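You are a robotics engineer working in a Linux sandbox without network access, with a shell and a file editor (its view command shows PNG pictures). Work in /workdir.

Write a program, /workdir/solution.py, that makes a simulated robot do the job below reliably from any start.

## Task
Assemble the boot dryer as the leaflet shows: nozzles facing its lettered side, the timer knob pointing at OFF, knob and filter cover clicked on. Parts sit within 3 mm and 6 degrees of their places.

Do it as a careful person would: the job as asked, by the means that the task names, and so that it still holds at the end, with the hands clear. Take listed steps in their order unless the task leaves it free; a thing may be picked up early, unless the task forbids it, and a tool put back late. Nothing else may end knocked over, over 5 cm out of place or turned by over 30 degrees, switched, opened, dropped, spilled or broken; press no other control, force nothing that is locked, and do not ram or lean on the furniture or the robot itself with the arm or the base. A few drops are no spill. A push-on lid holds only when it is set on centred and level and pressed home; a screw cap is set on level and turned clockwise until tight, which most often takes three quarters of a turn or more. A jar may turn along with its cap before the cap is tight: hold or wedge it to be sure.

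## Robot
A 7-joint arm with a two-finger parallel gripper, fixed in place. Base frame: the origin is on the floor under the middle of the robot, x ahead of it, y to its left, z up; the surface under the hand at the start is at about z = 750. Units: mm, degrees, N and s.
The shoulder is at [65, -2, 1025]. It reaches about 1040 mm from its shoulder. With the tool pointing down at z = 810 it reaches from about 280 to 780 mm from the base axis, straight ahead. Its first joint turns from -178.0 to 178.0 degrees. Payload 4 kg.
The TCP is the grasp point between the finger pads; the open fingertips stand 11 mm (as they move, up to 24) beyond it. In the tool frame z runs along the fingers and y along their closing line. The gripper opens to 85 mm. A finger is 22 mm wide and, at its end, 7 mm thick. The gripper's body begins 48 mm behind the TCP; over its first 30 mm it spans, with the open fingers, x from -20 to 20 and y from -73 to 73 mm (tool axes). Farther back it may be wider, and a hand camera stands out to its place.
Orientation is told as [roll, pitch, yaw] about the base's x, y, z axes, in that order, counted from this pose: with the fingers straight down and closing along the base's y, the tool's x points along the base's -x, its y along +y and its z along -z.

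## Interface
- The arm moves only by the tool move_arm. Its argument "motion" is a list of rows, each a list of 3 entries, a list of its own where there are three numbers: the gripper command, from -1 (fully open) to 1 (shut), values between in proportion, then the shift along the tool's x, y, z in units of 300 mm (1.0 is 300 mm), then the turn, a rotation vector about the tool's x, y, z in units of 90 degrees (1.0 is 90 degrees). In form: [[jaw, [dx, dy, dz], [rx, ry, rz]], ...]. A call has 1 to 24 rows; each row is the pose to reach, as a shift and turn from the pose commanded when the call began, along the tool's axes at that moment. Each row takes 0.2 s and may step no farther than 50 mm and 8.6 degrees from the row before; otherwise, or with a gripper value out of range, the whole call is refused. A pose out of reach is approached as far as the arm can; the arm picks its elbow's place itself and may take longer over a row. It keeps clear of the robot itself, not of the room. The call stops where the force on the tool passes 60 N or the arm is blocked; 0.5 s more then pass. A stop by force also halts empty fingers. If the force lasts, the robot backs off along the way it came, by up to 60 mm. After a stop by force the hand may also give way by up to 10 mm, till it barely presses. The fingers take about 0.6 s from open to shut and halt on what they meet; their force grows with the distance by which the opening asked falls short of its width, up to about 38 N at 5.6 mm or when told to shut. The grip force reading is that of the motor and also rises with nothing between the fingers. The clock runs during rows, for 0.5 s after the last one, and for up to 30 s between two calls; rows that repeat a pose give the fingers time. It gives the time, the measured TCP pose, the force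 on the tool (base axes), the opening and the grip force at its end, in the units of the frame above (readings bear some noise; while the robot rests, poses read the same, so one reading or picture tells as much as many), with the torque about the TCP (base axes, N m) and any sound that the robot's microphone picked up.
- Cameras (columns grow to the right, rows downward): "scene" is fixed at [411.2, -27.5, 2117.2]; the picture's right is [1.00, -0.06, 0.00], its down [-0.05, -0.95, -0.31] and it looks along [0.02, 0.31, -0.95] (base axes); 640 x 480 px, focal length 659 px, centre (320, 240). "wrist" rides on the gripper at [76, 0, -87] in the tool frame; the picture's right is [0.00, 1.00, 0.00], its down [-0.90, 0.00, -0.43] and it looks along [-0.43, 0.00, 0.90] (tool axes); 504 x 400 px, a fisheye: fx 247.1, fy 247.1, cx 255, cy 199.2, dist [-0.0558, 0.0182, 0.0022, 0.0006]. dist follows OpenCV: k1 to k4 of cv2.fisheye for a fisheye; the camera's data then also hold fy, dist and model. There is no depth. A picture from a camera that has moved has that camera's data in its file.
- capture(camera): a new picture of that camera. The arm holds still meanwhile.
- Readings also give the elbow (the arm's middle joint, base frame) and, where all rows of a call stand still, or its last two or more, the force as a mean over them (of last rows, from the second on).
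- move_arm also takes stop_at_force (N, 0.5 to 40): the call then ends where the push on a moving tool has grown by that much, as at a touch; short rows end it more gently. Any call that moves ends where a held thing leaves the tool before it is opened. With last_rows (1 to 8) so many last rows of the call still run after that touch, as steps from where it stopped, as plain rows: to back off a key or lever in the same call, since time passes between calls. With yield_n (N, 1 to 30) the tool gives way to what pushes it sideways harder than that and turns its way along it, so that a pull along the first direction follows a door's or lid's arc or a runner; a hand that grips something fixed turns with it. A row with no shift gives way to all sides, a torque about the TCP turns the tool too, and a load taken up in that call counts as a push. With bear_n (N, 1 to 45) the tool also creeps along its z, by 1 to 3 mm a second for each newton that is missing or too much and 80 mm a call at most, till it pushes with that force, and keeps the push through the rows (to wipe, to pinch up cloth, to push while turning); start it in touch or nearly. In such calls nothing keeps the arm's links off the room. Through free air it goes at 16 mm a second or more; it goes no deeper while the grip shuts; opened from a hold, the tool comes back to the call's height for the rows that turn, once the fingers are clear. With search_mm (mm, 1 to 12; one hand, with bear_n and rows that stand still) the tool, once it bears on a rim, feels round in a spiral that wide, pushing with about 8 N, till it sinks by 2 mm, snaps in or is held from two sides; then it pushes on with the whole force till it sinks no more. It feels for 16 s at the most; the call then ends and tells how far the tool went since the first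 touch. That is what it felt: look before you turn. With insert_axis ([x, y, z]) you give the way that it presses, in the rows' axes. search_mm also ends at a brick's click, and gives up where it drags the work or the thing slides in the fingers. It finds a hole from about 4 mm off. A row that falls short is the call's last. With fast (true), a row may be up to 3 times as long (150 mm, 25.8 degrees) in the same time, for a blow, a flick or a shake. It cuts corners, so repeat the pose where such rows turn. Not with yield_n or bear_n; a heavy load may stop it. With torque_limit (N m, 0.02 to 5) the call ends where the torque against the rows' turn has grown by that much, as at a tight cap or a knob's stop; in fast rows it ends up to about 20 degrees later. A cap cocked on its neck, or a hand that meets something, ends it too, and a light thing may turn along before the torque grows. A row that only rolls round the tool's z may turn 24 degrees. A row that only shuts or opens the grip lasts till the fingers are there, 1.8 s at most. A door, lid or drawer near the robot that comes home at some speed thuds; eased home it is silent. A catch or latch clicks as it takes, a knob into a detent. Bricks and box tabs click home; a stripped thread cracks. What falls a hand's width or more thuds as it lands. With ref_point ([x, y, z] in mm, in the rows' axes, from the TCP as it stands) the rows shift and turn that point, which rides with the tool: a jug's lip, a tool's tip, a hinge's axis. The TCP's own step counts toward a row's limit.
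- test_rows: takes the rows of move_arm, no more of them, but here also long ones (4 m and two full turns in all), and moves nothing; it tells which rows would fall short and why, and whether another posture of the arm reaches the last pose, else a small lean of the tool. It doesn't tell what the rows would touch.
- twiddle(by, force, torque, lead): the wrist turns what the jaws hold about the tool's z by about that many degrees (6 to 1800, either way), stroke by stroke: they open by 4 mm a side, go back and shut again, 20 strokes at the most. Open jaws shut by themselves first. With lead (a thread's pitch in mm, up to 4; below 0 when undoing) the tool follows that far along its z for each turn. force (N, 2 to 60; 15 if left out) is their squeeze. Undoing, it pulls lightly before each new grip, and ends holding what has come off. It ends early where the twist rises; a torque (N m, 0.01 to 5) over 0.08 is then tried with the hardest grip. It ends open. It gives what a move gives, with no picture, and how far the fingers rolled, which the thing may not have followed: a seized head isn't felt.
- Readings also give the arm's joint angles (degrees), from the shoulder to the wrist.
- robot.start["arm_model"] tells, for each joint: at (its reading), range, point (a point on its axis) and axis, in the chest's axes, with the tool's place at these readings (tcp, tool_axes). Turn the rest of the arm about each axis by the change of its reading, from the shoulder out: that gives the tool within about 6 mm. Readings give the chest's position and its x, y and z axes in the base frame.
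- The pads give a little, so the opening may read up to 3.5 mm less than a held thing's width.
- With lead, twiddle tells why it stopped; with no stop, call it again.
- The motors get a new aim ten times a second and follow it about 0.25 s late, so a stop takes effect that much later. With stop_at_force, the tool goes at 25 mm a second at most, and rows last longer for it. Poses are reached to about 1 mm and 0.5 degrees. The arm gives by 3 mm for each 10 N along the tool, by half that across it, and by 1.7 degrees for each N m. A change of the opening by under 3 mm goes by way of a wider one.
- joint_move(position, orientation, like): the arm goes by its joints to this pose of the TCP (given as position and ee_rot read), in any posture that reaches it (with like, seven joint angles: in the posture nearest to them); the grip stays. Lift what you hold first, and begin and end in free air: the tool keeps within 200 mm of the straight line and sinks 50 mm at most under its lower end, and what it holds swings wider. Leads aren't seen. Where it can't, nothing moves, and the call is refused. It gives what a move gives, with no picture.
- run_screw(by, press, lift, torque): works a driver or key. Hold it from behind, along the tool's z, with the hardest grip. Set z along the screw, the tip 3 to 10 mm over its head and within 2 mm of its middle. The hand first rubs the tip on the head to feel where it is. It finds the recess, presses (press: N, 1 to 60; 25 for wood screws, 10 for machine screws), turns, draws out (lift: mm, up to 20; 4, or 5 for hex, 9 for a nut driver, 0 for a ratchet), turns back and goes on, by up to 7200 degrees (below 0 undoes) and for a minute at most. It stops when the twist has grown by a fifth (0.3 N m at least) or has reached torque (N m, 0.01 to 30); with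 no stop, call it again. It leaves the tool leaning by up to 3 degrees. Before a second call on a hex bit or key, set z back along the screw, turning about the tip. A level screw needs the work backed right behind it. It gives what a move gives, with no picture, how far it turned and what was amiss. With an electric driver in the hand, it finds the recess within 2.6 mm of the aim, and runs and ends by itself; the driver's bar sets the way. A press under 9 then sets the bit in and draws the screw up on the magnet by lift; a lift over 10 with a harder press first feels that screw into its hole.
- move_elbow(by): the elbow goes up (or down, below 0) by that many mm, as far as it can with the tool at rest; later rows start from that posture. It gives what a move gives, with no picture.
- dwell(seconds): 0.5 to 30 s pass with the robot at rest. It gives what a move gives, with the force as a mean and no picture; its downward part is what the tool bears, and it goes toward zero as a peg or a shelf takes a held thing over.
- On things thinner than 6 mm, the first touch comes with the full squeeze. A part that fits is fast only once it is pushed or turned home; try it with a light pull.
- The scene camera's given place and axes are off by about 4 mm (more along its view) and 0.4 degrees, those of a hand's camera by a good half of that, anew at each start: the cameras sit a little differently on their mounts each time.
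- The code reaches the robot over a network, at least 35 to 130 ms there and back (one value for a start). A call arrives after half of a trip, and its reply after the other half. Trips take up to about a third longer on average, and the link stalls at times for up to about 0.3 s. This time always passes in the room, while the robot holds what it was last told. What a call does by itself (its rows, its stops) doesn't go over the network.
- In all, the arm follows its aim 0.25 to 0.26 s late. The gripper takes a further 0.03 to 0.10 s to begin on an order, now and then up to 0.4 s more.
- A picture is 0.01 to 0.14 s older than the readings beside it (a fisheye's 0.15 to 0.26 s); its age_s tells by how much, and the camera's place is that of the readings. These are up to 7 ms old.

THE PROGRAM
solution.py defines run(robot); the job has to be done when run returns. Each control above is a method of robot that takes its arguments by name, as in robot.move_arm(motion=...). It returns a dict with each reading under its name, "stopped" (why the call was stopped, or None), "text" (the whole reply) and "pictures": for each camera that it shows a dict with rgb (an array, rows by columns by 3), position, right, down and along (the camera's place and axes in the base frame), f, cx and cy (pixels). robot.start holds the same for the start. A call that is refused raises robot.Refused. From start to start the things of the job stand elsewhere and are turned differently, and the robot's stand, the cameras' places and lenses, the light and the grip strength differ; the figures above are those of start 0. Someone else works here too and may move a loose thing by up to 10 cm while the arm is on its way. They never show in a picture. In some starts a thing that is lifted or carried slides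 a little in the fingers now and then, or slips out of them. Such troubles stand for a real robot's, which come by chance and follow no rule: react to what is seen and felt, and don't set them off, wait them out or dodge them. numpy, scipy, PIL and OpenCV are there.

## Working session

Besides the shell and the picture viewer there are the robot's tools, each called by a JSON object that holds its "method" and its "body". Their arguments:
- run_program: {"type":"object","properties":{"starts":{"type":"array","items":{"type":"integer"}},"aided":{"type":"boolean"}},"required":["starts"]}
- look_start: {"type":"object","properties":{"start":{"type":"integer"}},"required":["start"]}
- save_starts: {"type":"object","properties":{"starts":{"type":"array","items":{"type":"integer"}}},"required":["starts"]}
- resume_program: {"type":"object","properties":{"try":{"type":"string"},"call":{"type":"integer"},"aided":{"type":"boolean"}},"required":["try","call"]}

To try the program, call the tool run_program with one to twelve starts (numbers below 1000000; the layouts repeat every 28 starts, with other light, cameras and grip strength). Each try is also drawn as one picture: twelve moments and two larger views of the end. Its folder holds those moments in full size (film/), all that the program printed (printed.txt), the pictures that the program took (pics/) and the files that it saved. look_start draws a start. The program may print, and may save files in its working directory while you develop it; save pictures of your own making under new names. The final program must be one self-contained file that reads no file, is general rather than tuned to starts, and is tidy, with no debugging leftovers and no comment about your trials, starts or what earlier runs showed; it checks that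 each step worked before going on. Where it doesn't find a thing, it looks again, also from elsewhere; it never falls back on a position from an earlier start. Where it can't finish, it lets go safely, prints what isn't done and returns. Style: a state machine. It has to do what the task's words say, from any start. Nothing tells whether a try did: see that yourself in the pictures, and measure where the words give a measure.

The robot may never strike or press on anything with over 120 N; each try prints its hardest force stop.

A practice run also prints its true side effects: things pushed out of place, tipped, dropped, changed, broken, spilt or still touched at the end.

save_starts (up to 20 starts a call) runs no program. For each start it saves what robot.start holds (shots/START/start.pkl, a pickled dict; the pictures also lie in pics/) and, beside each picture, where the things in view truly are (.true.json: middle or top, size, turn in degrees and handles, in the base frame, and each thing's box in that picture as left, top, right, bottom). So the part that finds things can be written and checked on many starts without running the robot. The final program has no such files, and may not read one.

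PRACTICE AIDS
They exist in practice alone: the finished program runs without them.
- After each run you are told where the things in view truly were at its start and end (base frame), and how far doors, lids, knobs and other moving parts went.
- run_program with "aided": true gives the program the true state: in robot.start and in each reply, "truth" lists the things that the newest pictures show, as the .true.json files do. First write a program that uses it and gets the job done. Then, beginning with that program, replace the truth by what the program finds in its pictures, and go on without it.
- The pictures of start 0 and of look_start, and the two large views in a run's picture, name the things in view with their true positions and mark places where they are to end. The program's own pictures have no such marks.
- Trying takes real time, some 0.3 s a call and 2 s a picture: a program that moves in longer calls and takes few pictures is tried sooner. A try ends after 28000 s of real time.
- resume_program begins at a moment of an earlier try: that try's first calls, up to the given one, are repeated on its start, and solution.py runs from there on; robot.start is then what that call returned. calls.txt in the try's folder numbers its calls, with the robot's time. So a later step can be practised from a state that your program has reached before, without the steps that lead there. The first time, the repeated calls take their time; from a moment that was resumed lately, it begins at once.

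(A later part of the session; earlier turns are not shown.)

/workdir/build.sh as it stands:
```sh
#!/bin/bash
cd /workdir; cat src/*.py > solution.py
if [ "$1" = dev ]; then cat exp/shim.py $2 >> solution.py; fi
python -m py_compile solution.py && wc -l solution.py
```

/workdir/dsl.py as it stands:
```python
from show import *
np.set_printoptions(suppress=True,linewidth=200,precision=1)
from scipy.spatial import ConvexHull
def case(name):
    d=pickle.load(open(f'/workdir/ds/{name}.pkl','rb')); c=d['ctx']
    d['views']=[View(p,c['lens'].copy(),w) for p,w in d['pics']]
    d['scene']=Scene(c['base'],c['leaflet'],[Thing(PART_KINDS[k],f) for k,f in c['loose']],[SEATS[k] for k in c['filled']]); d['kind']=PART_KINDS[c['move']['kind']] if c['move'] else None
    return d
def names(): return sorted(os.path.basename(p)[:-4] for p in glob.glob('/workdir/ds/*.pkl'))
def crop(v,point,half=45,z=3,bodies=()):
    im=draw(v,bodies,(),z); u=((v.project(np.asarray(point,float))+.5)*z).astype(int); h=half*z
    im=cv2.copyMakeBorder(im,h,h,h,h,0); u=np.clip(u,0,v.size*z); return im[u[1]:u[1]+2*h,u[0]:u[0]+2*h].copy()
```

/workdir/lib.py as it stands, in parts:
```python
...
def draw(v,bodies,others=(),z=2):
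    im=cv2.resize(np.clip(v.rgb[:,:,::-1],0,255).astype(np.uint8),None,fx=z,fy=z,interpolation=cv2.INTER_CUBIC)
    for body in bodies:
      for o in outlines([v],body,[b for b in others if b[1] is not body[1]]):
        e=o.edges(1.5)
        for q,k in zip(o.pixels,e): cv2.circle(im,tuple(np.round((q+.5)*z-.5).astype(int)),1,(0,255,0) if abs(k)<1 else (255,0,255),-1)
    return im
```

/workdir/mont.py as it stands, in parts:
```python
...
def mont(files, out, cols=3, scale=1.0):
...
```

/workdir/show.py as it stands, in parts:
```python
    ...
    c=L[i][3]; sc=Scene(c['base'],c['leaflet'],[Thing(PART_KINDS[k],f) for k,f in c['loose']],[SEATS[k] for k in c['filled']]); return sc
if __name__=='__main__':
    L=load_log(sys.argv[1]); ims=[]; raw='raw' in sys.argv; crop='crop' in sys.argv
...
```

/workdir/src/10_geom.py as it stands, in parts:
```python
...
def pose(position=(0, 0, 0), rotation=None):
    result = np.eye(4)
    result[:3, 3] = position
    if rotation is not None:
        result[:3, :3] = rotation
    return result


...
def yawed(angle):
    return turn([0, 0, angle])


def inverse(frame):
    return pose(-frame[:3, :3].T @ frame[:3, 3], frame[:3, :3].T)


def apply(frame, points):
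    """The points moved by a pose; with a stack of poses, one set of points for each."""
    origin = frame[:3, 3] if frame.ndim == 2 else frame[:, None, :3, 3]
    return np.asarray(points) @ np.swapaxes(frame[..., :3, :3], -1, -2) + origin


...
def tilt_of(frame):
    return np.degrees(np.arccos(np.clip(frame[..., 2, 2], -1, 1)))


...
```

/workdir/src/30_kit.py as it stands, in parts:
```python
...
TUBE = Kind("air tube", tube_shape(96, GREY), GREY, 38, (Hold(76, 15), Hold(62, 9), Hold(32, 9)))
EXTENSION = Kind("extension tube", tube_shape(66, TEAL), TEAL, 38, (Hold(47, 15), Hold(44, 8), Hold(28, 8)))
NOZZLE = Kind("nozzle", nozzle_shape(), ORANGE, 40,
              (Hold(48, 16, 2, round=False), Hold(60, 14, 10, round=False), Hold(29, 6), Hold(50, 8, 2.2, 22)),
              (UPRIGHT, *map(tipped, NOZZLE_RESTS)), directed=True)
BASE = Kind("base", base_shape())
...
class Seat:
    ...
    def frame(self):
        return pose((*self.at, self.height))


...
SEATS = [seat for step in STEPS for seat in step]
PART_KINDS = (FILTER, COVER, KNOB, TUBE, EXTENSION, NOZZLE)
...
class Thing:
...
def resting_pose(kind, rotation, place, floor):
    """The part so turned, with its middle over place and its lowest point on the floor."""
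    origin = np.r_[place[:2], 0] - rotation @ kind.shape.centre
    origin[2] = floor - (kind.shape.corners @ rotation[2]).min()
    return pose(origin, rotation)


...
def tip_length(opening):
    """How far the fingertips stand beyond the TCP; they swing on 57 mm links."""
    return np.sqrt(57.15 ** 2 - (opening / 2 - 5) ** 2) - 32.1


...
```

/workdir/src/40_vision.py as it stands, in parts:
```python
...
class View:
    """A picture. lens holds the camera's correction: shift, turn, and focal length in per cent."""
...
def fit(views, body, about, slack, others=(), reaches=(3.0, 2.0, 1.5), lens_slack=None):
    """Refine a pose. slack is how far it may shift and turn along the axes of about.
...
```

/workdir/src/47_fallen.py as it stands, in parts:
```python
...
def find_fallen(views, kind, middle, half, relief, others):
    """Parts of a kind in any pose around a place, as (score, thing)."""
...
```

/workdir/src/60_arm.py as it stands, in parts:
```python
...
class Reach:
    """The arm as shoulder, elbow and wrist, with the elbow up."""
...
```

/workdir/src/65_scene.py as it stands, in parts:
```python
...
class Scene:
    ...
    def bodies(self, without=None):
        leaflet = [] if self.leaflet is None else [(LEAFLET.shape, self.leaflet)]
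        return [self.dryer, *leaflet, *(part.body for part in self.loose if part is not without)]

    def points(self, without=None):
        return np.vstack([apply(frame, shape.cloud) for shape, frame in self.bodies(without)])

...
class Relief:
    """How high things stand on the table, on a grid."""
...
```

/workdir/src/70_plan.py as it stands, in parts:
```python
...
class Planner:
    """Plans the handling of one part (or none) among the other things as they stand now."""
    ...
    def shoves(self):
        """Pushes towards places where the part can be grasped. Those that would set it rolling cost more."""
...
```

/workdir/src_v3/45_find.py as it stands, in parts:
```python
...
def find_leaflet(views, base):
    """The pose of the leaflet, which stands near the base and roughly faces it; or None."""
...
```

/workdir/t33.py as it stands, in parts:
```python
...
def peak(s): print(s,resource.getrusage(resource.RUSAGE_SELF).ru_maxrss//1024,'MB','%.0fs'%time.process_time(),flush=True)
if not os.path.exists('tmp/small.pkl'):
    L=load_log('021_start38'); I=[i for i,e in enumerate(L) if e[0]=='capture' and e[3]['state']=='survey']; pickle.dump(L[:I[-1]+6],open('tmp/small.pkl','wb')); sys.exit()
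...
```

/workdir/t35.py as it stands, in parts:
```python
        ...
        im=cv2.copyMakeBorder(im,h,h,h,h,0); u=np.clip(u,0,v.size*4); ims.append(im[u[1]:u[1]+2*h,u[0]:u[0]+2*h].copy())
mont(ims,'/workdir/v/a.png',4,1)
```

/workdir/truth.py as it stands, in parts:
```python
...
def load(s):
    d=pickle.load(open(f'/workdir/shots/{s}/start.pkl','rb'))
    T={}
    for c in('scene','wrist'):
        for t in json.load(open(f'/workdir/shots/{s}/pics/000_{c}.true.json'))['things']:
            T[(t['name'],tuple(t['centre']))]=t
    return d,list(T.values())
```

```bash
cd /workdir && (OMP_NUM_THREADS=1 timeout 560 python t22.py black,blue > tmp/r1.txt &  OMP_NUM_THREADS=1 timeout 560 python t22.py red,teal > tmp/r2.txt; wait); cat tmp/r1.txt tmp/r2.txt | awk '{print}' | cut -c1-110
```

```text
1_082 blue [  94 -118   12] 0 | ok 0.81 e0.6/0  | near 0.71/30   3s
5_048 blac [   9 -144   17] 0 | ok 0.93 e1.0/0  | near -0.04/8   3s
5_073 blac [ 0 39 84] 45 | MISS  | false 0.24  2s
9_047 blac [137  30  19] 90 | ok 0.83 e1.2/87 P | near 0.64/71 | false 0.54 [134  33  50] 3s
11_051 blac [-23 -28  70] 0 | ok 0.89 e0.9/0  | near -0.04/1 | false 0.22  3s
11_090 blac [-23 -28  70] 0 | ok 0.87 e0.9/0   | false 0.17  3s
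12_047 blac [ 3 38 83] 41 | MISS  | false 0.26  3s
13_046 blac [-150 -146   17] 0 | ok 0.94 e1.4/0   | false 0.45 [-427 -120   10] 3s
14_067 blue [10  2 80] 43 | ok 0.62 e1.7/44 P | near 0.28/141 | false 0.23  3s
17_067 blue [ 24 -12  74] 24 | ok 0.70 e0.3/23 P | near 0.25/137   3s
3_047 blac [-25 -65  72] 90 | ok 0.86 e1.7/90  | near 0.24/26   4s
3_115 blue [  7 -38  80] 43 | ok 0.60 e1.8/137 P | near 0.19/138   3s
4_050 blac [-25  -2  71] 90 | ok 0.78 e1.7/90  | near 0.26/20   4s
6_048 blac [-192  -19   17] 180 | ok 0.91 e1.0/0     3s
6_092 blue [ 2 44 83] 29 | ok 0.62 e1.0/30 P | near 0.16/37   3s
7_068 blue [ 1 34 81] 11 | ok 0.65 e1.1/11 P  | false 0.15  3s
9_046 blac [107 134  20] 90 | ok 0.90 e1.5/90   | false 0.29  3s
9_106 blue [ 7 36 82] 28 | ok 0.65 e1.3/28 P | near 0.10/74   3s
29_075 blac [ -71 -134   17] 0 | ok 0.90 e0.8/0   | false 0.16  3s
11_125 red  [-113 -142   10] 0 | ok 0.89 e1.0/0  | near 0.65/29   2s
12_307 teal [-50  -7  84] 0 | ok 0.50 e1.1/0 P | near 0.23/178 | false 0.11  5s
13_189 red  [  -2 -116    9] 0 | MISS    2s
13_215 red  [  1 -70  61] 0 | ok 0.90 e0.9/0  | near 0.55/36 | false 0.27  3s
14_107 red  [ -38 -147   15] 86 | ok 0.75 e1.2/90   | false 0.51 [ 53 162  24] 3s
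14_518 teal [-183   65   19] 90 | ok 0.68 e1.6/90  | near 0.43/90 | false 0.15  4s
14_586 teal [-88  37  94] 19 | ok 0.61 e2.4/22 P | near 0.25/157 | false 0.13  5s
14_628 teal [-87  38  94] 19 | ok 0.59 e2.3/22 P | near 0.31/90 | false 0.22  6s
1_086 red  [-10 -64  68] 90 | ok 0.72 e1.2/90  | near 0.37/136 | false 0.38 [ 73 213  22] 3s
21_222 teal [-81  43 167] 0 | ok 0.69 e1.7/1 P | near 0.30/179 | false 0.19  6s
3_156 red  [-156 -102    9] 180 | ok 0.71 e2.7/2 P | near 0.60/62   2s
3_189 red  [-156 -102    9] 180 | MISS    2s
3_435 teal [-55 144  33] 0 | ok 0.77 e1.8/0  | near 0.28/179 | false 0.11  5s
4_090 red  [ -33 -108    8] 180 | ok 0.66 e3.1/7 P | near 0.64/166 | false 0.32 [ 74 208  55] 2s
4_259 teal [ 81  44 166] 0 | ok 0.69 e0.9/0 P | near 0.30/180 | false 0.15  5s
6_132 red  [-11 -63  67] 86 | ok 0.71 e2.0/94 P | near 0.39/60 | false 0.42 [ 56 210  26] 3s
6_163 red  [-11 -63  67] 86 | MISS  | false 0.78 [-539   53   14] 3s
6_181 red  [-11 -63  67] 86 | MISS  | false 0.80 [-539   53   16] 2s
6_199 red  [-11 -63  67] 86 | MISS  | false 0.78 [-540   53   14] 2s
6_234 red  [-11 -63  67] 86 | MISS  | false 0.66 [-192  -26   15] 3s
6_419 teal [150  93  19] 90 | ok 0.76 e0.8/90  | near 0.48/85 | false 0.19  5s
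31_180 teal [-124   97   19] 90 | ok 0.59 e0.8/90  | near 0.36/90 | false 0.20  4s
31_212 teal [-159   89   18] 90 | ok 0.65 e1.8/90  | near 0.43/90 | false 0.11  4s
```

```bash
cd /workdir && ./build.sh
```

```text
2470 solution.py
```

{"method": "run_program", "body": {"starts": [40,41,42,44,45,46,47,49]}}

```text
start 40: the program ran to its end; ended at 1126 s after 511 calls; force stops 0; side effects: none; picture: runs/022_start40/film.png
truly, at the start (base frame, mm): boot dryer base middle [690.0, 148.0, 787.0], turned -94.0 degrees; grey air tube middle [474.0, 265.0, 798.0], turned 166.0 degrees; orange nozzle middle [559.0, 323.0, 792.0], turned -56.0 degrees; grey air tube middle [833.0, 131.0, 798.0], turned -174.0 degrees; orange nozzle middle [543.0, -45.0, 792.0], turned -138.0 degrees; grey air tube middle [762.0, 437.0, 798.0], turned -24.0 degrees; teal extension tube middle [595.0, 425.0, 783.0], turned 111.0 degrees; orange nozzle middle [676.0, 371.0, 792.0], turned -123.0 degrees; grey air tube middle [757.0, -162.0, 798.0], turned -148.0 degrees; teal extension tube middle [627.0, -78.0, 783.0], turned -65.0 degrees; orange nozzle middle [512.0, -194.0, 792.0], turned -123.0 degrees; black odour filter middle [538.0, 221.0, 767.0], turned -111.0 degrees; blue filter cover middle [550.0, 121.0, 762.0], turned 169.0 degrees; red timer knob middle [466.0, 124.0, 759.0], turned -122.0 degrees
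truly, at the end (base frame, mm): boot dryer base middle [690.0, 148.0, 787.0], turned -94.0 degrees; grey air tube middle [738.0, 225.0, 852.0], turned 146.0 degrees; orange nozzle middle [643.0, 231.0, 926.0], turned -95.0 degrees; grey air tube middle [652.0, 231.0, 852.0], turned -163.0 degrees; orange nozzle middle [633.0, 71.0, 926.0], turned -94.0 degrees; grey air tube middle [642.0, 70.0, 852.0], turned -39.0 degrees; teal extension tube middle [728.0, 65.0, 917.0], turned 18.0 degrees; orange nozzle middle [728.0, 224.0, 976.0], turned -93.0 degrees; grey air tube middle [728.0, 65.0, 852.0], turned -122.0 degrees; teal extension tube middle [739.0, 224.0, 917.0], turned -34.0 degrees; orange nozzle middle [718.0, 65.0, 976.0], turned -94.0 degrees; blue filter cover middle [726.0, 145.0, 828.0], turned 165.0 degrees; red timer knob middle [650.0, 150.0, 812.0], turned -94.0 degrees
Fitted: odour filter (1 of 13).
Fitted: filter cover (2 of 13).
Setback: the timer knob has slid in the fingers.
Fitted: timer knob (3 of 13).
Fitted: air tube (4 of 13).
Fitted: air tube (5 of 13).
Fitted: air tube (6 of 13).
Fitted: air tube (7 of 13).
Fitted: extension tube (8 of 13).
Fitted: extension tube (9 of 13).
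Setback: the nozzle has slid in the fingers.
Fitted: nozzle (10 of 13).
Fitted: nozzle (11 of 13).
Setback: the nozzle slipped out of the fingers.
Setback: the nozzle has shifted as the fingers closed.
Fitted: nozzle (12 of 13).
Setback: the nozzle slipped out of the fingers.
Setback: the nozzle had to be set down on the way.
Setback: the nozzle slipped out of the fingers.
Setback: the nozzle slipped out of the fingers.
Setback: the nozzle has slid in the fingers.
Setback: the nozzle had to be set down on the way.
Setback: the nozzle is turned by 3 degrees.
Fitted: nozzle (13 of 13).
The boot dryer is assembled.

start 41: the program ran to its end; ended at 768 s after 367 calls; force stops 0; side effects: none; picture: runs/022_start41/film.png
truly, at the start (base frame, mm): boot dryer base middle [382.0, 481.0, 787.0], turned -45.0 degrees; grey air tube middle [231.0, 745.0, 798.0], turned 59.0 degrees; orange nozzle middle [58.0, 522.0, 792.0], turned 101.0 degrees; grey air tube middle [531.0, 363.0, 798.0], turned 92.0 degrees; orange nozzle middle [422.0, 185.0, 792.0], turned 152.0 degrees; grey air tube middle [272.0, 641.0, 798.0], turned -135.0 degrees; teal extension tube middle [362.0, 667.0, 783.0], turned -24.0 degrees; orange nozzle middle [113.0, 611.0, 792.0], turned 4.0 degrees; grey air tube middle [441.0, 299.0, 798.0], turned 112.0 degrees; teal extension tube middle [557.0, 485.0, 783.0], turned -33.0 degrees; orange nozzle middle [551.0, 236.0, 792.0], turned 69.0 degrees; black odour filter middle [224.0, 449.0, 767.0], turned -32.0 degrees; blue filter cover middle [338.0, 246.0, 762.0], turned -173.0 degrees; red timer knob middle [299.0, 399.0, 759.0], turned -70.0 degrees
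truly, at the end (base frame, mm): boot dryer base middle [382.0, 481.0, 787.0], turned -45.0 degrees; grey air tube middle [408.0, 394.0, 852.0], turned 29.0 degrees; orange nozzle middle [349.0, 560.0, 976.0], turned -46.0 degrees; grey air tube middle [469.0, 455.0, 852.0], turned 92.0 degrees; orange nozzle middle [463.0, 447.0, 976.0], turned -43.0 degrees; grey air tube middle [356.0, 568.0, 852.0], turned -150.0 degrees; teal extension tube middle [469.0, 454.0, 917.0], turned 24.0 degrees; orange nozzle middle [288.0, 499.0, 926.0], turned -45.0 degrees; grey air tube middle [295.0, 507.0, 852.0], turned 127.0 degrees; teal extension tube middle [356.0, 568.0, 917.0], turned -17.0 degrees; orange nozzle middle [400.0, 387.0, 926.0], turned -48.0 degrees; blue filter cover middle [407.0, 506.0, 828.0], turned -112.0 degrees; red timer knob middle [353.0, 453.0, 812.0], turned -45.0 degrees
Setback: the odour filter is not between the fingers.
Fitted: odour filter (1 of 13).
Fitted: filter cover (2 of 13).
Fitted: timer knob (3 of 13).
Fitted: air tube (4 of 13).
Fitted: air tube (5 of 13).
Fitted: air tube (6 of 13).
Fitted: air tube (7 of 13).
Fitted: extension tube (8 of 13).
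Fitted: extension tube (9 of 13).
Fitted: nozzle (10 of 13).
Fitted: nozzle (11 of 13).
Fitted: nozzle (12 of 13).
Setback: the nozzle slipped out of the fingers.
Setback: the nozzle has shifted as the fingers closed.
Setback: the nozzle had to be set down on the way.
Setback: the nozzle has shifted as the fingers closed.
Setback: the nozzle had to be set down on the way.
Fitted: nozzle (13 of 13).
The boot dryer is assembled.

start 42: the program ran to its end; ended at 635 s after 332 calls; force stops 0; side effects: none; picture: runs/022_start42/film.png
truly, at the start (base frame, mm): boot dryer base middle [454.0, 561.0, 787.0], turned -42.0 degrees; grey air tube middle [342.0, 727.0, 798.0], turned 41.0 degrees; orange nozzle middle [247.0, 620.0, 792.0], turned -167.0 degrees; grey air tube middle [585.0, 431.0, 798.0], turned 49.0 degrees; orange nozzle middle [449.0, 302.0, 792.0], turned -136.0 degrees; grey air tube middle [374.0, 464.0, 798.0], turned 81.0 degrees; teal extension tube middle [147.0, 575.0, 783.0], turned 10.0 degrees; orange nozzle middle [270.0, 772.0, 792.0], turned 166.0 degrees; grey air tube middle [632.0, 385.0, 798.0], turned 11.0 degrees; teal extension tube middle [579.0, 316.0, 783.0], turned -94.0 degrees; orange nozzle middle [517.0, 368.0, 792.0], turned -153.0 degrees; black odour filter middle [224.0, 538.0, 767.0], turned -28.0 degrees; blue filter cover middle [362.0, 341.0, 762.0], turned 3.0 degrees; red timer knob middle [248.0, 470.0, 759.0], turned -130.0 degrees
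truly, at the end (base frame, mm): boot dryer base middle [454.0, 561.0, 787.0], turned -42.0 degrees; grey air tube middle [486.0, 476.0, 852.0], turned 46.0 degrees; orange nozzle middle [359.0, 576.0, 926.0], turned -42.0 degrees; grey air tube middle [542.0, 541.0, 852.0], turned 111.0 degrees; orange nozzle middle [479.0, 469.0, 926.0], turned -41.0 degrees; grey air tube middle [423.0, 647.0, 852.0], turned 78.0 degrees; teal extension tube middle [423.0, 648.0, 917.0], turned -2.0 degrees; orange nozzle middle [536.0, 534.0, 976.0], turned -42.0 degrees; grey air tube middle [366.0, 583.0, 852.0], turned 45.0 degrees; teal extension tube middle [542.0, 541.0, 917.0], turned -46.0 degrees; orange nozzle middle [417.0, 640.0, 976.0], turned -41.0 degrees; blue filter cover middle [478.0, 588.0, 828.0], turned 21.0 degrees; red timer knob middle [428.0, 532.0, 812.0], turned -42.0 degrees
Fitted: odour filter (1 of 13).
Fitted: filter cover (2 of 13).
Fitted: timer knob (3 of 13).
Setback: the air tube has slid in the fingers.
Fitted: air tube (4 of 13).
Fitted: air tube (5 of 13).
Fitted: air tube (6 of 13).
Fitted: air tube (7 of 13).
Fitted: extension tube (8 of 13).
Fitted: extension tube (9 of 13).
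Setback: the nozzle has slid in the fingers.
Fitted: nozzle (10 of 13).
Fitted: nozzle (11 of 13).
Setback: the nozzle had to be set down on the way.
Fitted: nozzle (12 of 13).
Setback: the nozzle had to be set down on the way.
Fitted: nozzle (13 of 13).
The boot dryer is assembled.

start 44: the program ran to its end; ended at 513 s after 273 calls; force stops 0; side effects: none; picture: runs/022_start44/film.png
truly, at the start (base frame, mm): boot dryer base middle [427.0, 465.0, 787.0], turned -38.0 degrees; grey air tube middle [131.0, 750.0, 798.0], turned 117.0 degrees; orange nozzle middle [68.0, 556.0, 792.0], turned -152.0 degrees; grey air tube middle [466.0, 250.0, 798.0], turned -163.0 degrees; orange nozzle middle [482.0, 155.0, 792.0], turned 71.0 degrees; grey air tube middle [276.0, 707.0, 798.0], turned 144.0 degrees; teal extension tube middle [326.0, 617.0, 783.0], turned 45.0 degrees; orange nozzle middle [148.0, 499.0, 792.0], turned 142.0 degrees; grey air tube middle [324.0, 208.0, 798.0], turned -142.0 degrees; teal extension tube middle [691.0, 482.0, 783.0], turned -1.0 degrees; orange nozzle middle [584.0, 288.0, 792.0], turned -150.0 degrees; black odour filter middle [232.0, 429.0, 767.0], turned -29.0 degrees; blue filter cover middle [349.0, 301.0, 762.0], turned 107.0 degrees; red timer knob middle [263.0, 325.0, 759.0], turned -35.0 degrees
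truly, at the end (base frame, mm): boot dryer base middle [427.0, 465.0, 787.0], turned -38.0 degrees; grey air tube middle [337.0, 480.0, 852.0], turned 94.0 degrees; orange nozzle middle [384.0, 541.0, 976.0], turned -38.0 degrees; grey air tube middle [516.0, 449.0, 852.0], turned -141.0 degrees; orange nozzle middle [511.0, 441.0, 976.0], turned -38.0 degrees; grey air tube middle [390.0, 548.0, 852.0], turned 121.0 degrees; teal extension tube middle [517.0, 449.0, 917.0], turned 7.0 degrees; orange nozzle middle [331.0, 473.0, 926.0], turned -39.0 degrees; grey air tube middle [463.0, 381.0, 852.0], turned -150.0 degrees; teal extension tube middle [391.0, 549.0, 917.0], turned 6.0 degrees; orange nozzle middle [457.0, 374.0, 926.0], turned -37.0 degrees; blue filter cover middle [449.0, 493.0, 828.0], turned 113.0 degrees; red timer knob middle [402.0, 433.0, 812.0], turned -38.0 degrees
Fitted: odour filter (1 of 13).
Fitted: filter cover (2 of 13).
Fitted: timer knob (3 of 13).
Fitted: air tube (4 of 13).
Fitted: air tube (5 of 13).
Fitted: air tube (6 of 13).
Fitted: air tube (7 of 13).
Fitted: extension tube (8 of 13).
Fitted: extension tube (9 of 13).
Fitted: nozzle (10 of 13).
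Fitted: nozzle (11 of 13).
Fitted: nozzle (12 of 13).
Fitted: nozzle (13 of 13).
The boot dryer is assembled.

start 45: the program ran to its end; ended at 644 s after 335 calls; force stops 0; side effects: none; picture: runs/022_start45/film.png
truly, at the start (base frame, mm): boot dryer base middle [456.0, 556.0, 787.0], turned -58.0 degrees; grey air tube middle [392.0, 881.0, 798.0], turned 92.0 degrees; orange nozzle middle [181.0, 544.0, 792.0], turned 49.0 degrees; grey air tube middle [417.0, 367.0, 798.0], turned -6.0 degrees; orange nozzle middle [440.0, 284.0, 792.0], turned -144.0 degrees; grey air tube middle [199.0, 631.0, 798.0], turned 78.0 degrees; teal extension tube middle [286.0, 392.0, 783.0], turned -79.0 degrees; orange nozzle middle [274.0, 687.0, 792.0], turned -65.0 degrees; grey air tube middle [682.0, 294.0, 798.0], turned -40.0 degrees; teal extension tube middle [710.0, 411.0, 783.0], turned 96.0 degrees; orange nozzle middle [630.0, 350.0, 792.0], turned 89.0 degrees; black odour filter middle [259.0, 463.0, 767.0], turned -62.0 degrees; blue filter cover middle [343.0, 338.0, 762.0], turned 50.0 degrees; red timer knob middle [351.0, 467.0, 759.0], turned 2.0 degrees
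truly, at the end (base frame, mm): boot dryer base middle [456.0, 556.0, 787.0], turned -58.0 degrees; grey air tube middle [461.0, 466.0, 852.0], turned -27.0 degrees; orange nozzle middle [443.0, 641.0, 976.0], turned -59.0 degrees; grey air tube middle [534.0, 511.0, 852.0], turned -23.0 degrees; orange nozzle middle [453.0, 461.0, 926.0], turned -58.0 degrees; grey air tube middle [451.0, 647.0, 852.0], turned 65.0 degrees; teal extension tube middle [451.0, 647.0, 917.0], turned -44.0 degrees; orange nozzle middle [369.0, 597.0, 926.0], turned -58.0 degrees; grey air tube middle [378.0, 602.0, 852.0], turned 36.0 degrees; teal extension tube middle [535.0, 512.0, 917.0], turned 127.0 degrees; orange nozzle middle [526.0, 507.0, 976.0], turned -58.0 degrees; blue filter cover middle [486.0, 575.0, 828.0], turned 108.0 degrees; red timer knob middle [422.0, 535.0, 812.0], turned -58.0 degrees
Fitted: odour filter (1 of 13).
Fitted: filter cover (2 of 13).
Fitted: timer knob (3 of 13).
Fitted: air tube (4 of 13).
Fitted: air tube (5 of 13).
Fitted: air tube (6 of 13).
Fitted: air tube (7 of 13).
Fitted: extension tube (8 of 13).
Fitted: extension tube (9 of 13).
Fitted: nozzle (10 of 13).
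Fitted: nozzle (11 of 13).
Fitted: nozzle (12 of 13).
Setback: the nozzle had to be set down on the way.
Fitted: nozzle (13 of 13).
The boot dryer is assembled.

start 46: the program ran to its end; ended at 2206 s after 759 calls; force stops 0; side effects: none; picture: runs/022_start46/film.png
truly, at the start (base frame, mm): boot dryer base middle [276.0, 587.0, 787.0], turned -45.0 degrees; grey air tube middle [52.0, 573.0, 798.0], turned -38.0 degrees; orange nozzle middle [90.0, 669.0, 792.0], turned -69.0 degrees; grey air tube middle [507.0, 551.0, 798.0], turned -63.0 degrees; orange nozzle middle [284.0, 331.0, 792.0], turned 2.0 degrees; grey air tube middle [105.0, 801.0, 798.0], turned 161.0 degrees; teal extension tube middle [184.0, 719.0, 783.0], turned -130.0 degrees; orange nozzle middle [-28.0, 649.0, 792.0], turned -44.0 degrees; grey air tube middle [461.0, 315.0, 798.0], turned -178.0 degrees; teal extension tube middle [374.0, 444.0, 783.0], turned 24.0 degrees; orange nozzle middle [376.0, 251.0, 792.0], turned 37.0 degrees; black odour filter middle [113.0, 528.0, 767.0], turned -37.0 degrees; blue filter cover middle [195.0, 420.0, 762.0], turned -60.0 degrees; red timer knob middle [109.0, 438.0, 759.0], turned 168.0 degrees
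truly, at the end (base frame, mm): boot dryer base middle [275.0, 587.0, 787.0], turned -45.0 degrees; grey air tube middle [216.0, 645.0, 820.0], turned -112.0 degrees; orange nozzle middle [90.0, 669.0, 792.0], turned -69.0 degrees; grey air tube middle [507.0, 551.0, 798.0], turned -63.0 degrees; orange nozzle middle [284.0, 331.0, 792.0], turned 2.0 degrees; grey air tube middle [105.0, 801.0, 798.0], turned 161.0 degrees; teal extension tube middle [80.0, 541.0, 783.0], turned -145.0 degrees; orange nozzle middle [-28.0, 649.0, 792.0], turned -44.0 degrees; grey air tube middle [461.0, 315.0, 798.0], turned -178.0 degrees; teal extension tube middle [374.0, 444.0, 783.0], turned 24.0 degrees; orange nozzle middle [376.0, 251.0, 792.0], turned 37.0 degrees; blue filter cover middle [301.0, 612.0, 828.0], turned -75.0 degrees; red timer knob middle [247.0, 559.0, 812.0], turned -45.0 degrees
Fitted: odour filter (1 of 13).
Fitted: filter cover (2 of 13).
Setback: the timer knob is turned by -14 degrees.
Fitted: timer knob (3 of 13).
Setback: the air tube slipped out of the fingers.
Setback: the extension tube had to be set down on the way.
Setback: the air tube lay where it could not be grasped.
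Setback: the air tube lay where it could not be grasped.
Setback: the air tube lay where it could not be grasped.
Setback: the air tube lay where it could not be grasped.
Setback: the air tube lay where it could not be grasped.
Setback: the air tube lay where it could not be grasped.
Setback: the air tube lay where it could not be grasped.
Setback: the air tube lay where it could not be grasped.
Setback: the air tube lay where it could not be grasped.
Setback: the air tube lay where it could not be grasped.
Setback: the air tube lay where it could not be grasped.
Setback: the air tube lay where it could not be grasped.
Setback: the air tube lay where it could not be grasped.
Setback: the air tube lay where it could not be grasped.
Setback: the air tube lay where it could not be grasped.
Setback: the air tube lay where it could not be grasped.
Setback: the air tube lay where it could not be grasped.
Setback: the air tube lay where it could not be grasped.
Setback: the air tube lay where it could not be grasped.
Not done: air tube, air tube, air tube, air tube, extension tube, extension tube, nozzle, nozzle, nozzle, nozzle.

start 47: the program ran to its end; ended at 813 s after 413 calls; force stops 0; side effects: none; picture: runs/022_start47/film.png
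truly, at the start (base frame, mm): boot dryer base middle [309.0, 419.0, 787.0], turned -44.0 degrees; grey air tube middle [38.0, 572.0, 798.0], turned -60.0 degrees; orange nozzle middle [64.0, 502.0, 792.0], turned 43.0 degrees; grey air tube middle [560.0, 262.0, 798.0], turned -159.0 degrees; orange nozzle middle [350.0, 223.0, 792.0], turned 60.0 degrees; grey air tube middle [246.0, 704.0, 798.0], turned 169.0 degrees; teal extension tube middle [400.0, 546.0, 783.0], turned 107.0 degrees; orange nozzle middle [197.0, 604.0, 792.0], turned -150.0 degrees; grey air tube middle [498.0, 399.0, 798.0], turned 146.0 degrees; teal extension tube middle [416.0, 303.0, 783.0], turned 36.0 degrees; orange nozzle middle [460.0, 249.0, 792.0], turned 164.0 degrees; black odour filter middle [126.0, 424.0, 767.0], turned -69.0 degrees; blue filter cover middle [270.0, 273.0, 762.0], turned -150.0 degrees; red timer knob middle [155.0, 353.0, 759.0], turned 123.0 degrees
truly, at the end (base frame, mm): boot dryer base middle [309.0, 419.0, 787.0], turned -44.0 degrees; grey air tube middle [222.0, 443.0, 852.0], turned -73.0 degrees; orange nozzle middle [215.0, 437.0, 926.0], turned -43.0 degrees; grey air tube middle [396.0, 395.0, 852.0], turned -143.0 degrees; orange nozzle middle [330.0, 326.0, 926.0], turned -44.0 degrees; grey air tube middle [337.0, 334.0, 852.0], turned 140.0 degrees; teal extension tube middle [280.0, 505.0, 917.0], turned 108.0 degrees; orange nozzle middle [389.0, 389.0, 976.0], turned -43.0 degrees; grey air tube middle [280.0, 505.0, 852.0], turned 162.0 degrees; teal extension tube middle [396.0, 396.0, 917.0], turned 143.0 degrees; orange nozzle middle [273.0, 498.0, 976.0], turned -43.0 degrees; blue filter cover middle [333.0, 445.0, 828.0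], turned -104.0 degrees; red timer knob middle [281.0, 391.0, 812.0], turned -44.0 degrees
Setback: the odour filter slipped out of the fingers.
Setback: the odour filter has slid in the fingers.
Setback: the odour filter had to be set down on the way.
Fitted: odour filter (1 of 13).
Fitted: filter cover (2 of 13).
Fitted: timer knob (3 of 13).
Fitted: air tube (4 of 13).
Fitted: air tube (5 of 13).
Fitted: air tube (6 of 13).
Fitted: air tube (7 of 13).
Fitted: extension tube (8 of 13).
Fitted: extension tube (9 of 13).
Fitted: nozzle (10 of 13).
Fitted: nozzle (11 of 13).
The nozzle is no longer where it was.
Setback: things have moved.
Setback: the nozzle had to be set down on the way.
Fitted: nozzle (12 of 13).
Fitted: nozzle (13 of 13).
Setback: the nozzle is turned by 3 degrees.
Fitted: nozzle (13 of 13).
The boot dryer is assembled.

start 49: the program ran to its end; ended at 618 s after 303 calls; force stops 0; side effects: none; picture: runs/022_start49/film.png
truly, at the start (base frame, mm): boot dryer base middle [441.0, -480.0, 787.0], turned -90.0 degrees; grey air tube middle [362.0, -138.0, 798.0], turned 86.0 degrees; orange nozzle middle [264.0, -300.0, 792.0], turned 78.0 degrees; grey air tube middle [235.0, -468.0, 798.0], turned 1.0 degrees; orange nozzle middle [399.0, -679.0, 792.0], turned 62.0 degrees; grey air tube middle [567.0, -431.0, 798.0], turned 106.0 degrees; teal extension tube middle [650.0, -277.0, 783.0], turned -45.0 degrees; orange nozzle middle [313.0, -222.0, 792.0], turned -87.0 degrees; grey air tube middle [489.0, -787.0, 798.0], turned -109.0 degrees; teal extension tube middle [324.0, -591.0, 783.0], turned -25.0 degrees; orange nozzle middle [299.0, -749.0, 792.0], turned 140.0 degrees; black odour filter middle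 [242.0, -405.0, 767.0], turned -102.0 degrees; blue filter cover middle [241.0, -652.0, 762.0], turned -107.0 degrees; red timer knob middle [291.0, -471.0, 759.0], turned 92.0 degrees; black brush middle [360.0, -45.0, 766.0], turned -113.0 degrees; blue spacer middle [475.0, -15.0, 759.0], turned -113.0 degrees
truly, at the end (base frame, mm): boot dryer base middle [441.0, -480.0, 787.0], turned -90.0 degrees; grey air tube middle [484.0, -400.0, 852.0], turned 71.0 degrees; orange nozzle middle [388.0, -400.0, 926.0], turned -90.0 degrees; grey air tube middle [398.0, -560.0, 852.0], turned 31.0 degrees; orange nozzle middle [474.0, -401.0, 976.0], turned -90.0 degrees; grey air tube middle [484.0, -560.0, 852.0], turned 61.0 degrees; teal extension tube middle [484.0, -400.0, 917.0], turned 0.0 degrees; orange nozzle middle [388.0, -560.0, 926.0], turned -90.0 degrees; grey air tube middle [398.0, -400.0, 852.0], turned -48.0 degrees; teal extension tube middle [484.0, -560.0, 917.0], turned -71.0 degrees; orange nozzle middle [474.0, -560.0, 976.0], turned -90.0 degrees; blue filter cover middle [477.0, -480.0, 828.0], turned -62.0 degrees; red timer knob middle [401.0, -480.0, 812.0], turned -90.0 degrees
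Fitted: odour filter (1 of 13).
Fitted: filter cover (2 of 13).
Fitted: timer knob (3 of 13).
Fitted: air tube (4 of 13).
Fitted: air tube (5 of 13).
Fitted: air tube (6 of 13).
Fitted: air tube (7 of 13).
Fitted: extension tube (8 of 13).
Fitted: extension tube (9 of 13).
Fitted: nozzle (10 of 13).
Fitted: nozzle (11 of 13).
Fitted: nozzle (12 of 13).
Fitted: nozzle (13 of 13).
The boot dryer is assembled.
```

```bash
cd /workdir && cp solution.py final_022.py && ls runs/022_start46 runs/022_start46/pics | head -14; ls runs/022_start46/pics | wc -l; sed -n 100,112p runs/022_start46/calls.txt | cut -c1-200
```

```text
runs/022_start46:
calls.txt
film
film.png
pics
printed.txt
solution.py

runs/022_start46/pics:
000_scene.json
000_scene.png
000_wrist.json
000_wrist.png
001_wrist.json
428
100 213.1 s move_arm
101 213.3 s capture
102 215.4 s move_arm
103 215.6 s capture
104 218.5 s move_arm
105 220.9 s move_arm
106 222.2 s move_arm
107 224.5 s move_arm
108 226.1 s move_arm
109 226.3 s capture
110 229.7 s move_arm
111 230.9 s move_arm
112 231.1 s capture
```

View /workdir/runs/022_start46/film.png

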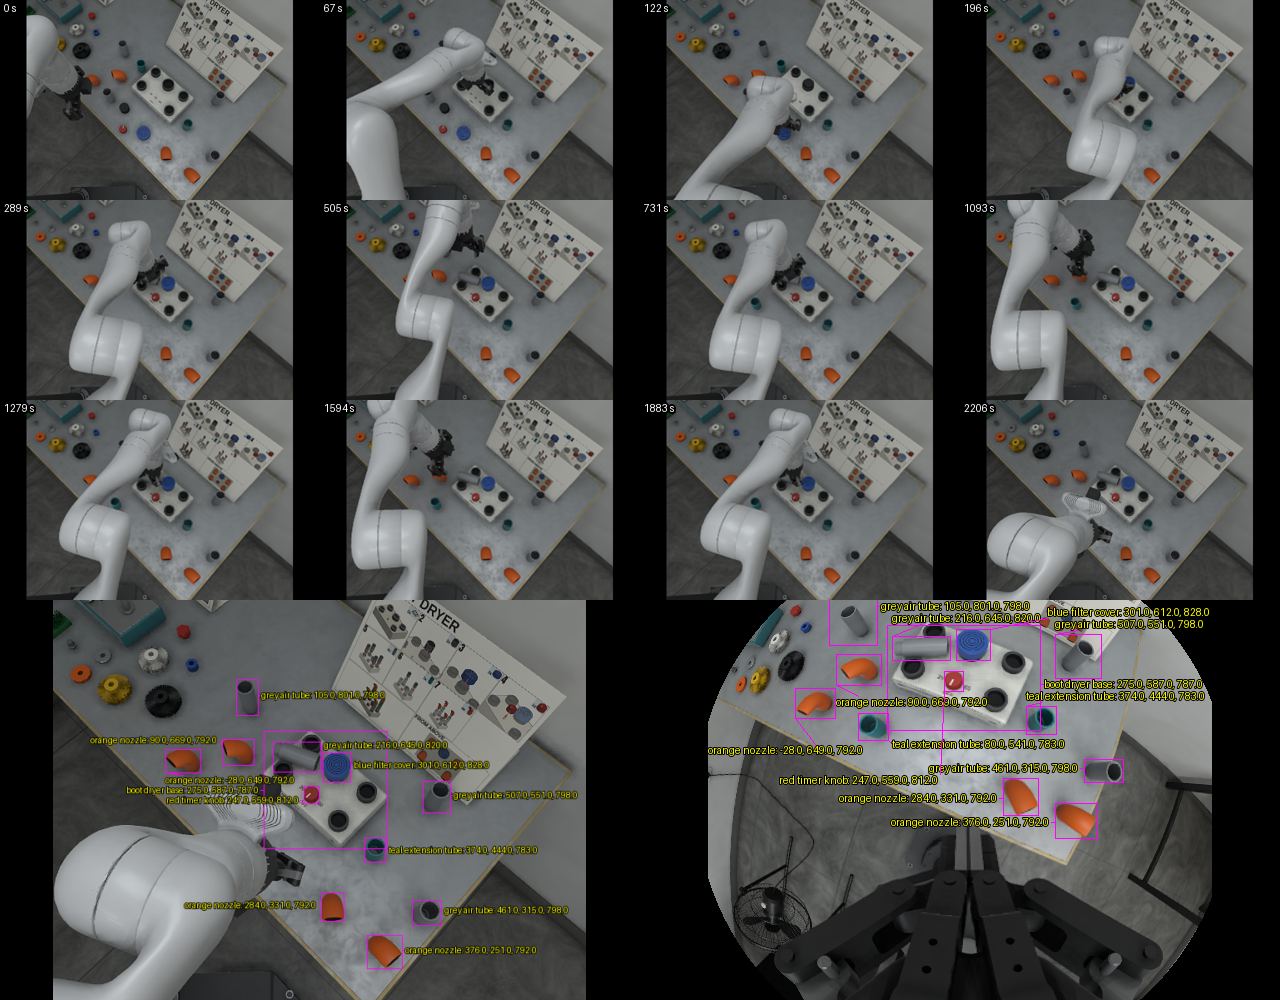

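```bash
cd /workdir && cat runs/022_start46/pics/060_wrist.json | head -c 900; echo; cat > raw.py <<'E'
# pictures of a run without the shim
from dsl import *
import json
def pic(run,i):
    p=json.load(open(f'runs/{run}/pics/{i:03d}_wrist.json')); p['rgb']=cv2.imread(f'runs/{run}/pics/{i:03d}_wrist.png')[:,:,::-1]; return p
if __name__=='__main__':
    ims=[]
    for i in map(int,sys.argv[2:]):
        im=pic(sys.argv[1],i)['rgb'][:,:,::-1].copy(); cv2.putText(im,str(i),(5,20),0,.7,(0,255,255),2); ims.append(im)
    mont(ims,'/workdir/v/a.png',3,1)
E
grep -c capture runs/022_start46/calls.txt; awk '/capture/{n++; if(n>30&&n<75) printf "%d:%s ", n,$1}' runs/022_start46/calls.txt
```

```text
212
31:101 32:103 33:109 34:112 35:114 36:116 37:122 38:125 39:128 40:131 41:135 42:138 43:141 44:144 45:147 46:149 47:152 48:155 49:161 50:164 51:171 52:174 53:177 54:180 55:184 56:187 57:190 58:193 59:196 60:203 61:206 62:209 63:212 64:216 65:219 66:222 67:225 68:228 69:236 70:239 71:242 72:245 73:249 74:252 cat: runs/022_start46/pics/060_wrist.json: No such file or directory
```

```bash
cd /workdir && ls runs/022_start46/pics | sed -n '60,75p' | tr '\n' ' '; cat runs/022_start46/pics/171_wrist.json | tr -d ' \n' | head -c 700; echo; sed -n 160,240p runs/022_start46/calls.txt | tr '\n' ';' | sed 's/move_arm/m/g; s/capture/C/g; s/ s / /g'
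```

```text
109_wrist.png 118_wrist.json 118_wrist.png 122_wrist.json 122_wrist.png 124_wrist.json 124_wrist.png 126_wrist.json 126_wrist.png 133_wrist.json 133_wrist.png 136_wrist.json 136_wrist.png 139_wrist.json 139_wrist.png 141_wrist.json 
160 360.6 m;161 360.7 C;162 378.4 m;163 379.8 m;164 380.0 C;165 383.9 m;166 385.8 m;167 387.0 m;168 388.7 m;169 393.4 m;170 394.6 m;171 394.8 C;172 399.2 m;173 400.5 m;174 400.6 C;175 404.1 m;176 405.4 m;177 405.6 C;178 409.9 m;179 411.1 m;180 411.3 C;181 431.6 m;182 434.2 m;183 435.4 m;184 435.6 C;185 439.9 m;186 441.1 m;187 441.3 C;188 443.9 m;189 445.2 m;190 445.3 C;191 449.6 m;192 450.9 m;193 451.0 C;194 478.9 m;195 480.1 m;196 480.3 C;197 484.2 m;198 486.2 m;199 487.5 m;200 489.4 m;201 492.7 m;202 493.9 m;203 494.1 C;204 498.6 m;205 499.9 m;206 500.0 C;207 503.6 m;208 504.9 m;209 505.0 C;210 509.3 m;211 510.6 m;212 510.8 C;213 532.1 m;214 534.8 m;215 536.0 m;216 536.2 C;217 540.5 m;218 541.7 m;219 541.9 C;220 544.5 m;221 545.8 m;222 546.0 C;223 550.2 m;224 551.5 m;225 551.6 C;226 577.9 m;227 579.1 m;228 579.3 C;229 583.2 m;230 585.0 m;231 586.2 m;232 587.9 m;233 593.4 m;234 594.9 m;235 596.1 m;236 596.3 C;237 600.8 m;238 602.0 m;239 602.2 C;240 605.8 m;cat: runs/022_start46/pics/171_wrist.json: No such file or directory
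```

```bash
cd /workdir && ls runs/022_start46/pics | grep json | sed 's/_wrist.json//' | sed -n '40,85p' | tr '\n' ' '; cat runs/022_start46/pics/141_wrist.json | tr -d ' \n' | head -c 700; echo; ls runs/022_start46/pics | tail -2; ls runs/021_start38/pics | tail -2; grep -c . runs/021_start38/calls.txt
```

```text
151 154 158 163 166 169 173 177 179 182 185 192 196 203 207 210 213 218 221 224 227 231 238 241 245 248 253 256 259 262 266 274 277 280 284 288 292 295 298 302 309 312 315 318 323 326 {"position":[51.0,632.0,932.8],"right":[1.0,0.0023,0.0014],"down":[0.0019,-0.9636,0.2675],"along":[0.0019,-0.2675,-0.9636],"f":247.1,"cx":255.0,"cy":199.2,"fy":247.1,"dist":[-0.0558,0.0182,0.0022,0.0006],"model":"fisheye","age_s":0.229}
814_wrist.json
814_wrist.png
684_wrist.json
684_wrist.png
633
```

```bash
cd /workdir && cat > t36.py <<'E'
from raw import *
run='022_start46'; I=sorted(int(os.path.basename(p)[:3]) for p in glob.glob(f'runs/{run}/pics/*_wrist.json')); lens=np.zeros(7)
V=lambda k:View(pic(run,I[k]),lens,85)
base=pose((275.5,587,750),yawed(-45)); S=[V(k) for k in range(2,12)]
base=fit(S,(BASE.shape,base),base,[20,20,10,0,0,10],reaches=(5,3,2,1.5,1.5),lens_slack=[3,3,3,.4,.4,.4,.5])
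sc=Scene(base,find_leaflet([S[k] for k in (0,1,4,5)],base),filled=SEATS[:3])
for k,x,y,a in ((NOZZLE,90,669,-69),(TUBE,507,551,0),(NOZZLE,284,331,2),(TUBE,105,801,0),(EXTENSION,80,541,0),(NOZZLE,-28,649,-44),(TUBE,461,315,0),(EXTENSION,374,444,0),(NOZZLE,376,251,37)):
    sc.loose.append(Thing(k,resting_pose(k,yawed(a),np.array([x,y]),sc.floor)))
sc.borders=ConvexHull(np.vstack([*(apply(f,sh.corners) for sh,f in sc.bodies()[:2]),*(p.centre for p in sc.loose),[[52,573,0]]])[:,:2]).equations
R=Reach(pickle.load(open('tmp/small.pkl','rb'))[0][2]); print(R.shoulder)
for a in (46,54,62):
    W=[V(k) for k in range(a,a+4)]; F=sorted(find_fallen(W,TUBE,np.array([216,645,820.]),60,Relief(sc,sc.points()),sc.bodies()),key=lambda f:-f[0]); p=F[0][1]
    print(I[a],round(F[0][0],2),apply(inverse(base),p.centre),base[:3,:3].T@p.frame[:3,2]*10,p.propped)
sc.loose.append(p); pickle.dump((sc.base,sc.leaflet,[(PART_KINDS.index(q.kind),q.frame,q.propped) for q in sc.loose],[0,1,2],sc.borders),open('tmp/s46.scene','wb'))
b=inverse(base); M=sorted([m for m in Planner(R,sc,p).shoves() if m.cost<np.inf],key=lambda m:m.cost)
for m in M[:8]: print((b[:3,:3]@m.shift).round(),apply(b,apply(m.start,(0,0,tip_length(0)))).round(),round(m.cost,1),round(180-tilt_of(m.start)))
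mont([cv2.resize(draw(V(k),[p.body],sc.bodies(p)),None,fx=.6,fy=.6,interpolation=cv2.INTER_AREA) for k in (50,51,52,53,62,63)],'/workdir/v/a.png',3,.8)
E
OMP_NUM_THREADS=1 timeout 500 python t36.py
```

```text
[  60.1    0.  1024.7]
179 0.23 [-100.5  -63.8  108.3] [-2.9 -2.1  9.3] True
213 0.71 [-78.8   0.7  71. ] [ 9.2  3.9 -0. ] False
245 0.66 [-80.   -0.6  71. ] [ 9.2  3.9 -0. ] False
[-62.  25.   0.] [-28. -22.  59.] 13.1 0
[-99.  40.   0.] [-28. -22.  61.] 13.7 9
[-81.  33.   0.] [-28. -22.  59.] 13.7 0
[-44.  18.   0.] [-28. -22.  59.] 14.0 0
[-118.   48.    0.] [-28. -22.  63.] 14.0 20
[-136.   55.    0.] [-28. -22.  63.] 14.5 20
[-155.   63.    0.] [-28. -22.  63.] 15.3 20
```

View /workdir/v/a.png

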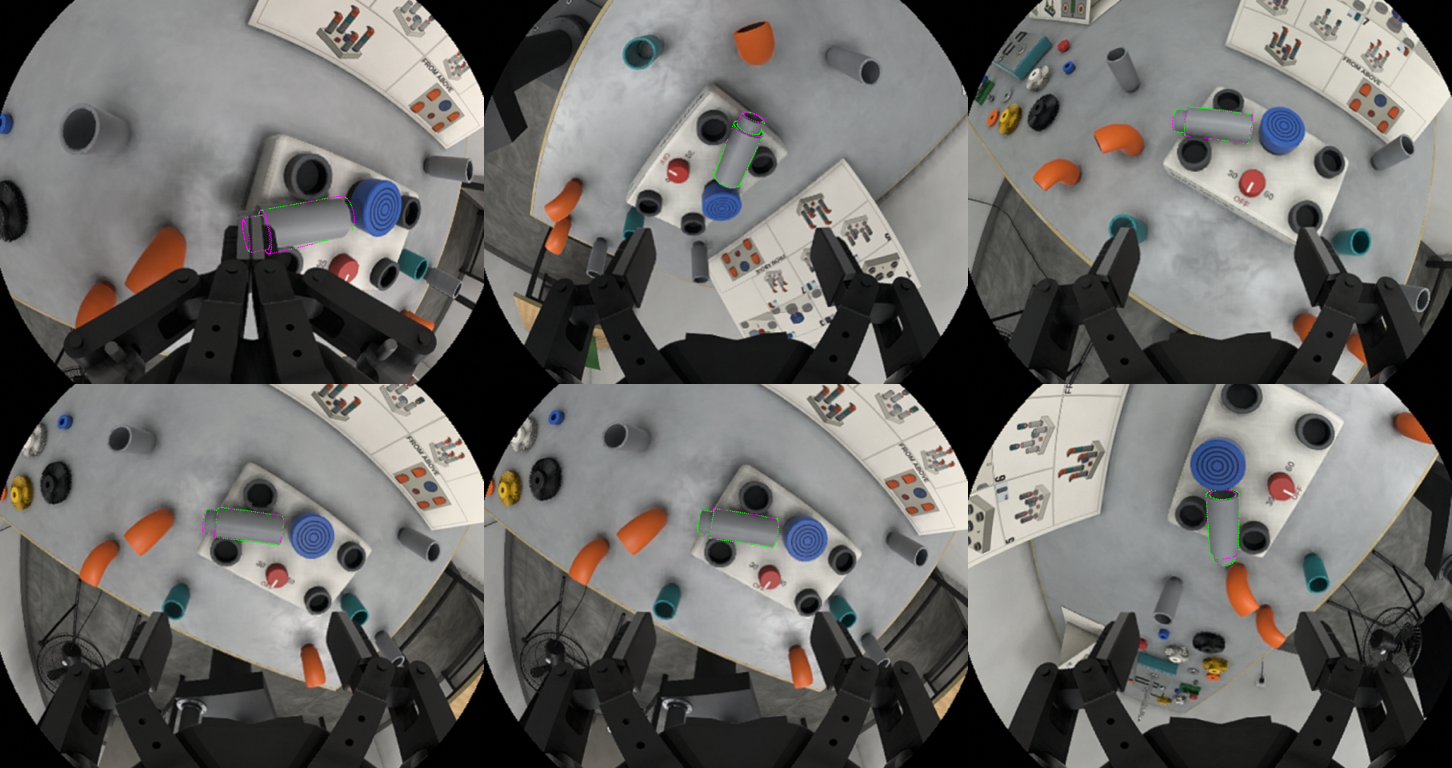

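```bash
cd /workdir && cat runs/02[01]_*/details.txt | grep "   plan" | sed 's/.*cost \([0-9.]*\).*/\1/' | sort -n | awk '{b=int($1/2)*2; c[b]++} END{for(k in c) print k, c[k]}' | sort -n | tr '\n' ';'; cat t26.py
```

```text
0 136;2 41;4 3;6 31;8 5;10 5;12 33;14 5;16 2;18 2;20 1;22 1;24 1;26 2;28 2;30 3;36 1;38 1;# planner on the saved fallen poses
from dsl import *
for n in names():
    if len(sys.argv)>1 and not any(n.endswith('_'+a) for a in sys.argv[1:]): continue
    if not os.path.exists(f'tmp/{n}.pose'): continue
    d=case(n); sc=d['scene']; k=d['kind']; b=inverse(sc.base); R=Reach(d['start']); f,pr=pickle.load(open(f'tmp/{n}.pose','rb')); p=Thing(k,f,pr)
    if k is FILTER and tilt_of(f)>90: p.frame=p.reversed
    sc.borders=ConvexHull(np.vstack([*(apply(f,sh.corners) for sh,f in sc.bodies()[:2]),*(p.centre for p in sc.loose)])[:,:2]).equations
    sc.loose.append(p); seats=[s for s in SEATS if s.kind is k and s not in sc.filled]
    t0=time.time(); m=plan_next(R,sc,[p],seats[0])
    print(n[4:],k.name,apply(b,p.centre).round().astype(int),'t%.0f'%tilt_of(p.frame),'az%.0f'%heading((b@f)[:,2]),'r%.0f'%flat_distance(p.centre,R.shoulder),'|',m and ('SHOVE %s cost %.1f lean %.0f'%((b[:3,:3]@m.shift).round(),m.cost,180-tilt_of(m.start)) if isinstance(m,Shove) else '%s %s cost %.1f lean %.0f/%.0f'%('' if m.part is p else 'OTHER','seat' if m.seat else 'table t%.0f'%tilt_of(m.goal),m.cost,180-tilt_of(m.pick),180-tilt_of(m.release))),'%.0fs'%(time.time()-t0),flush=True)
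```

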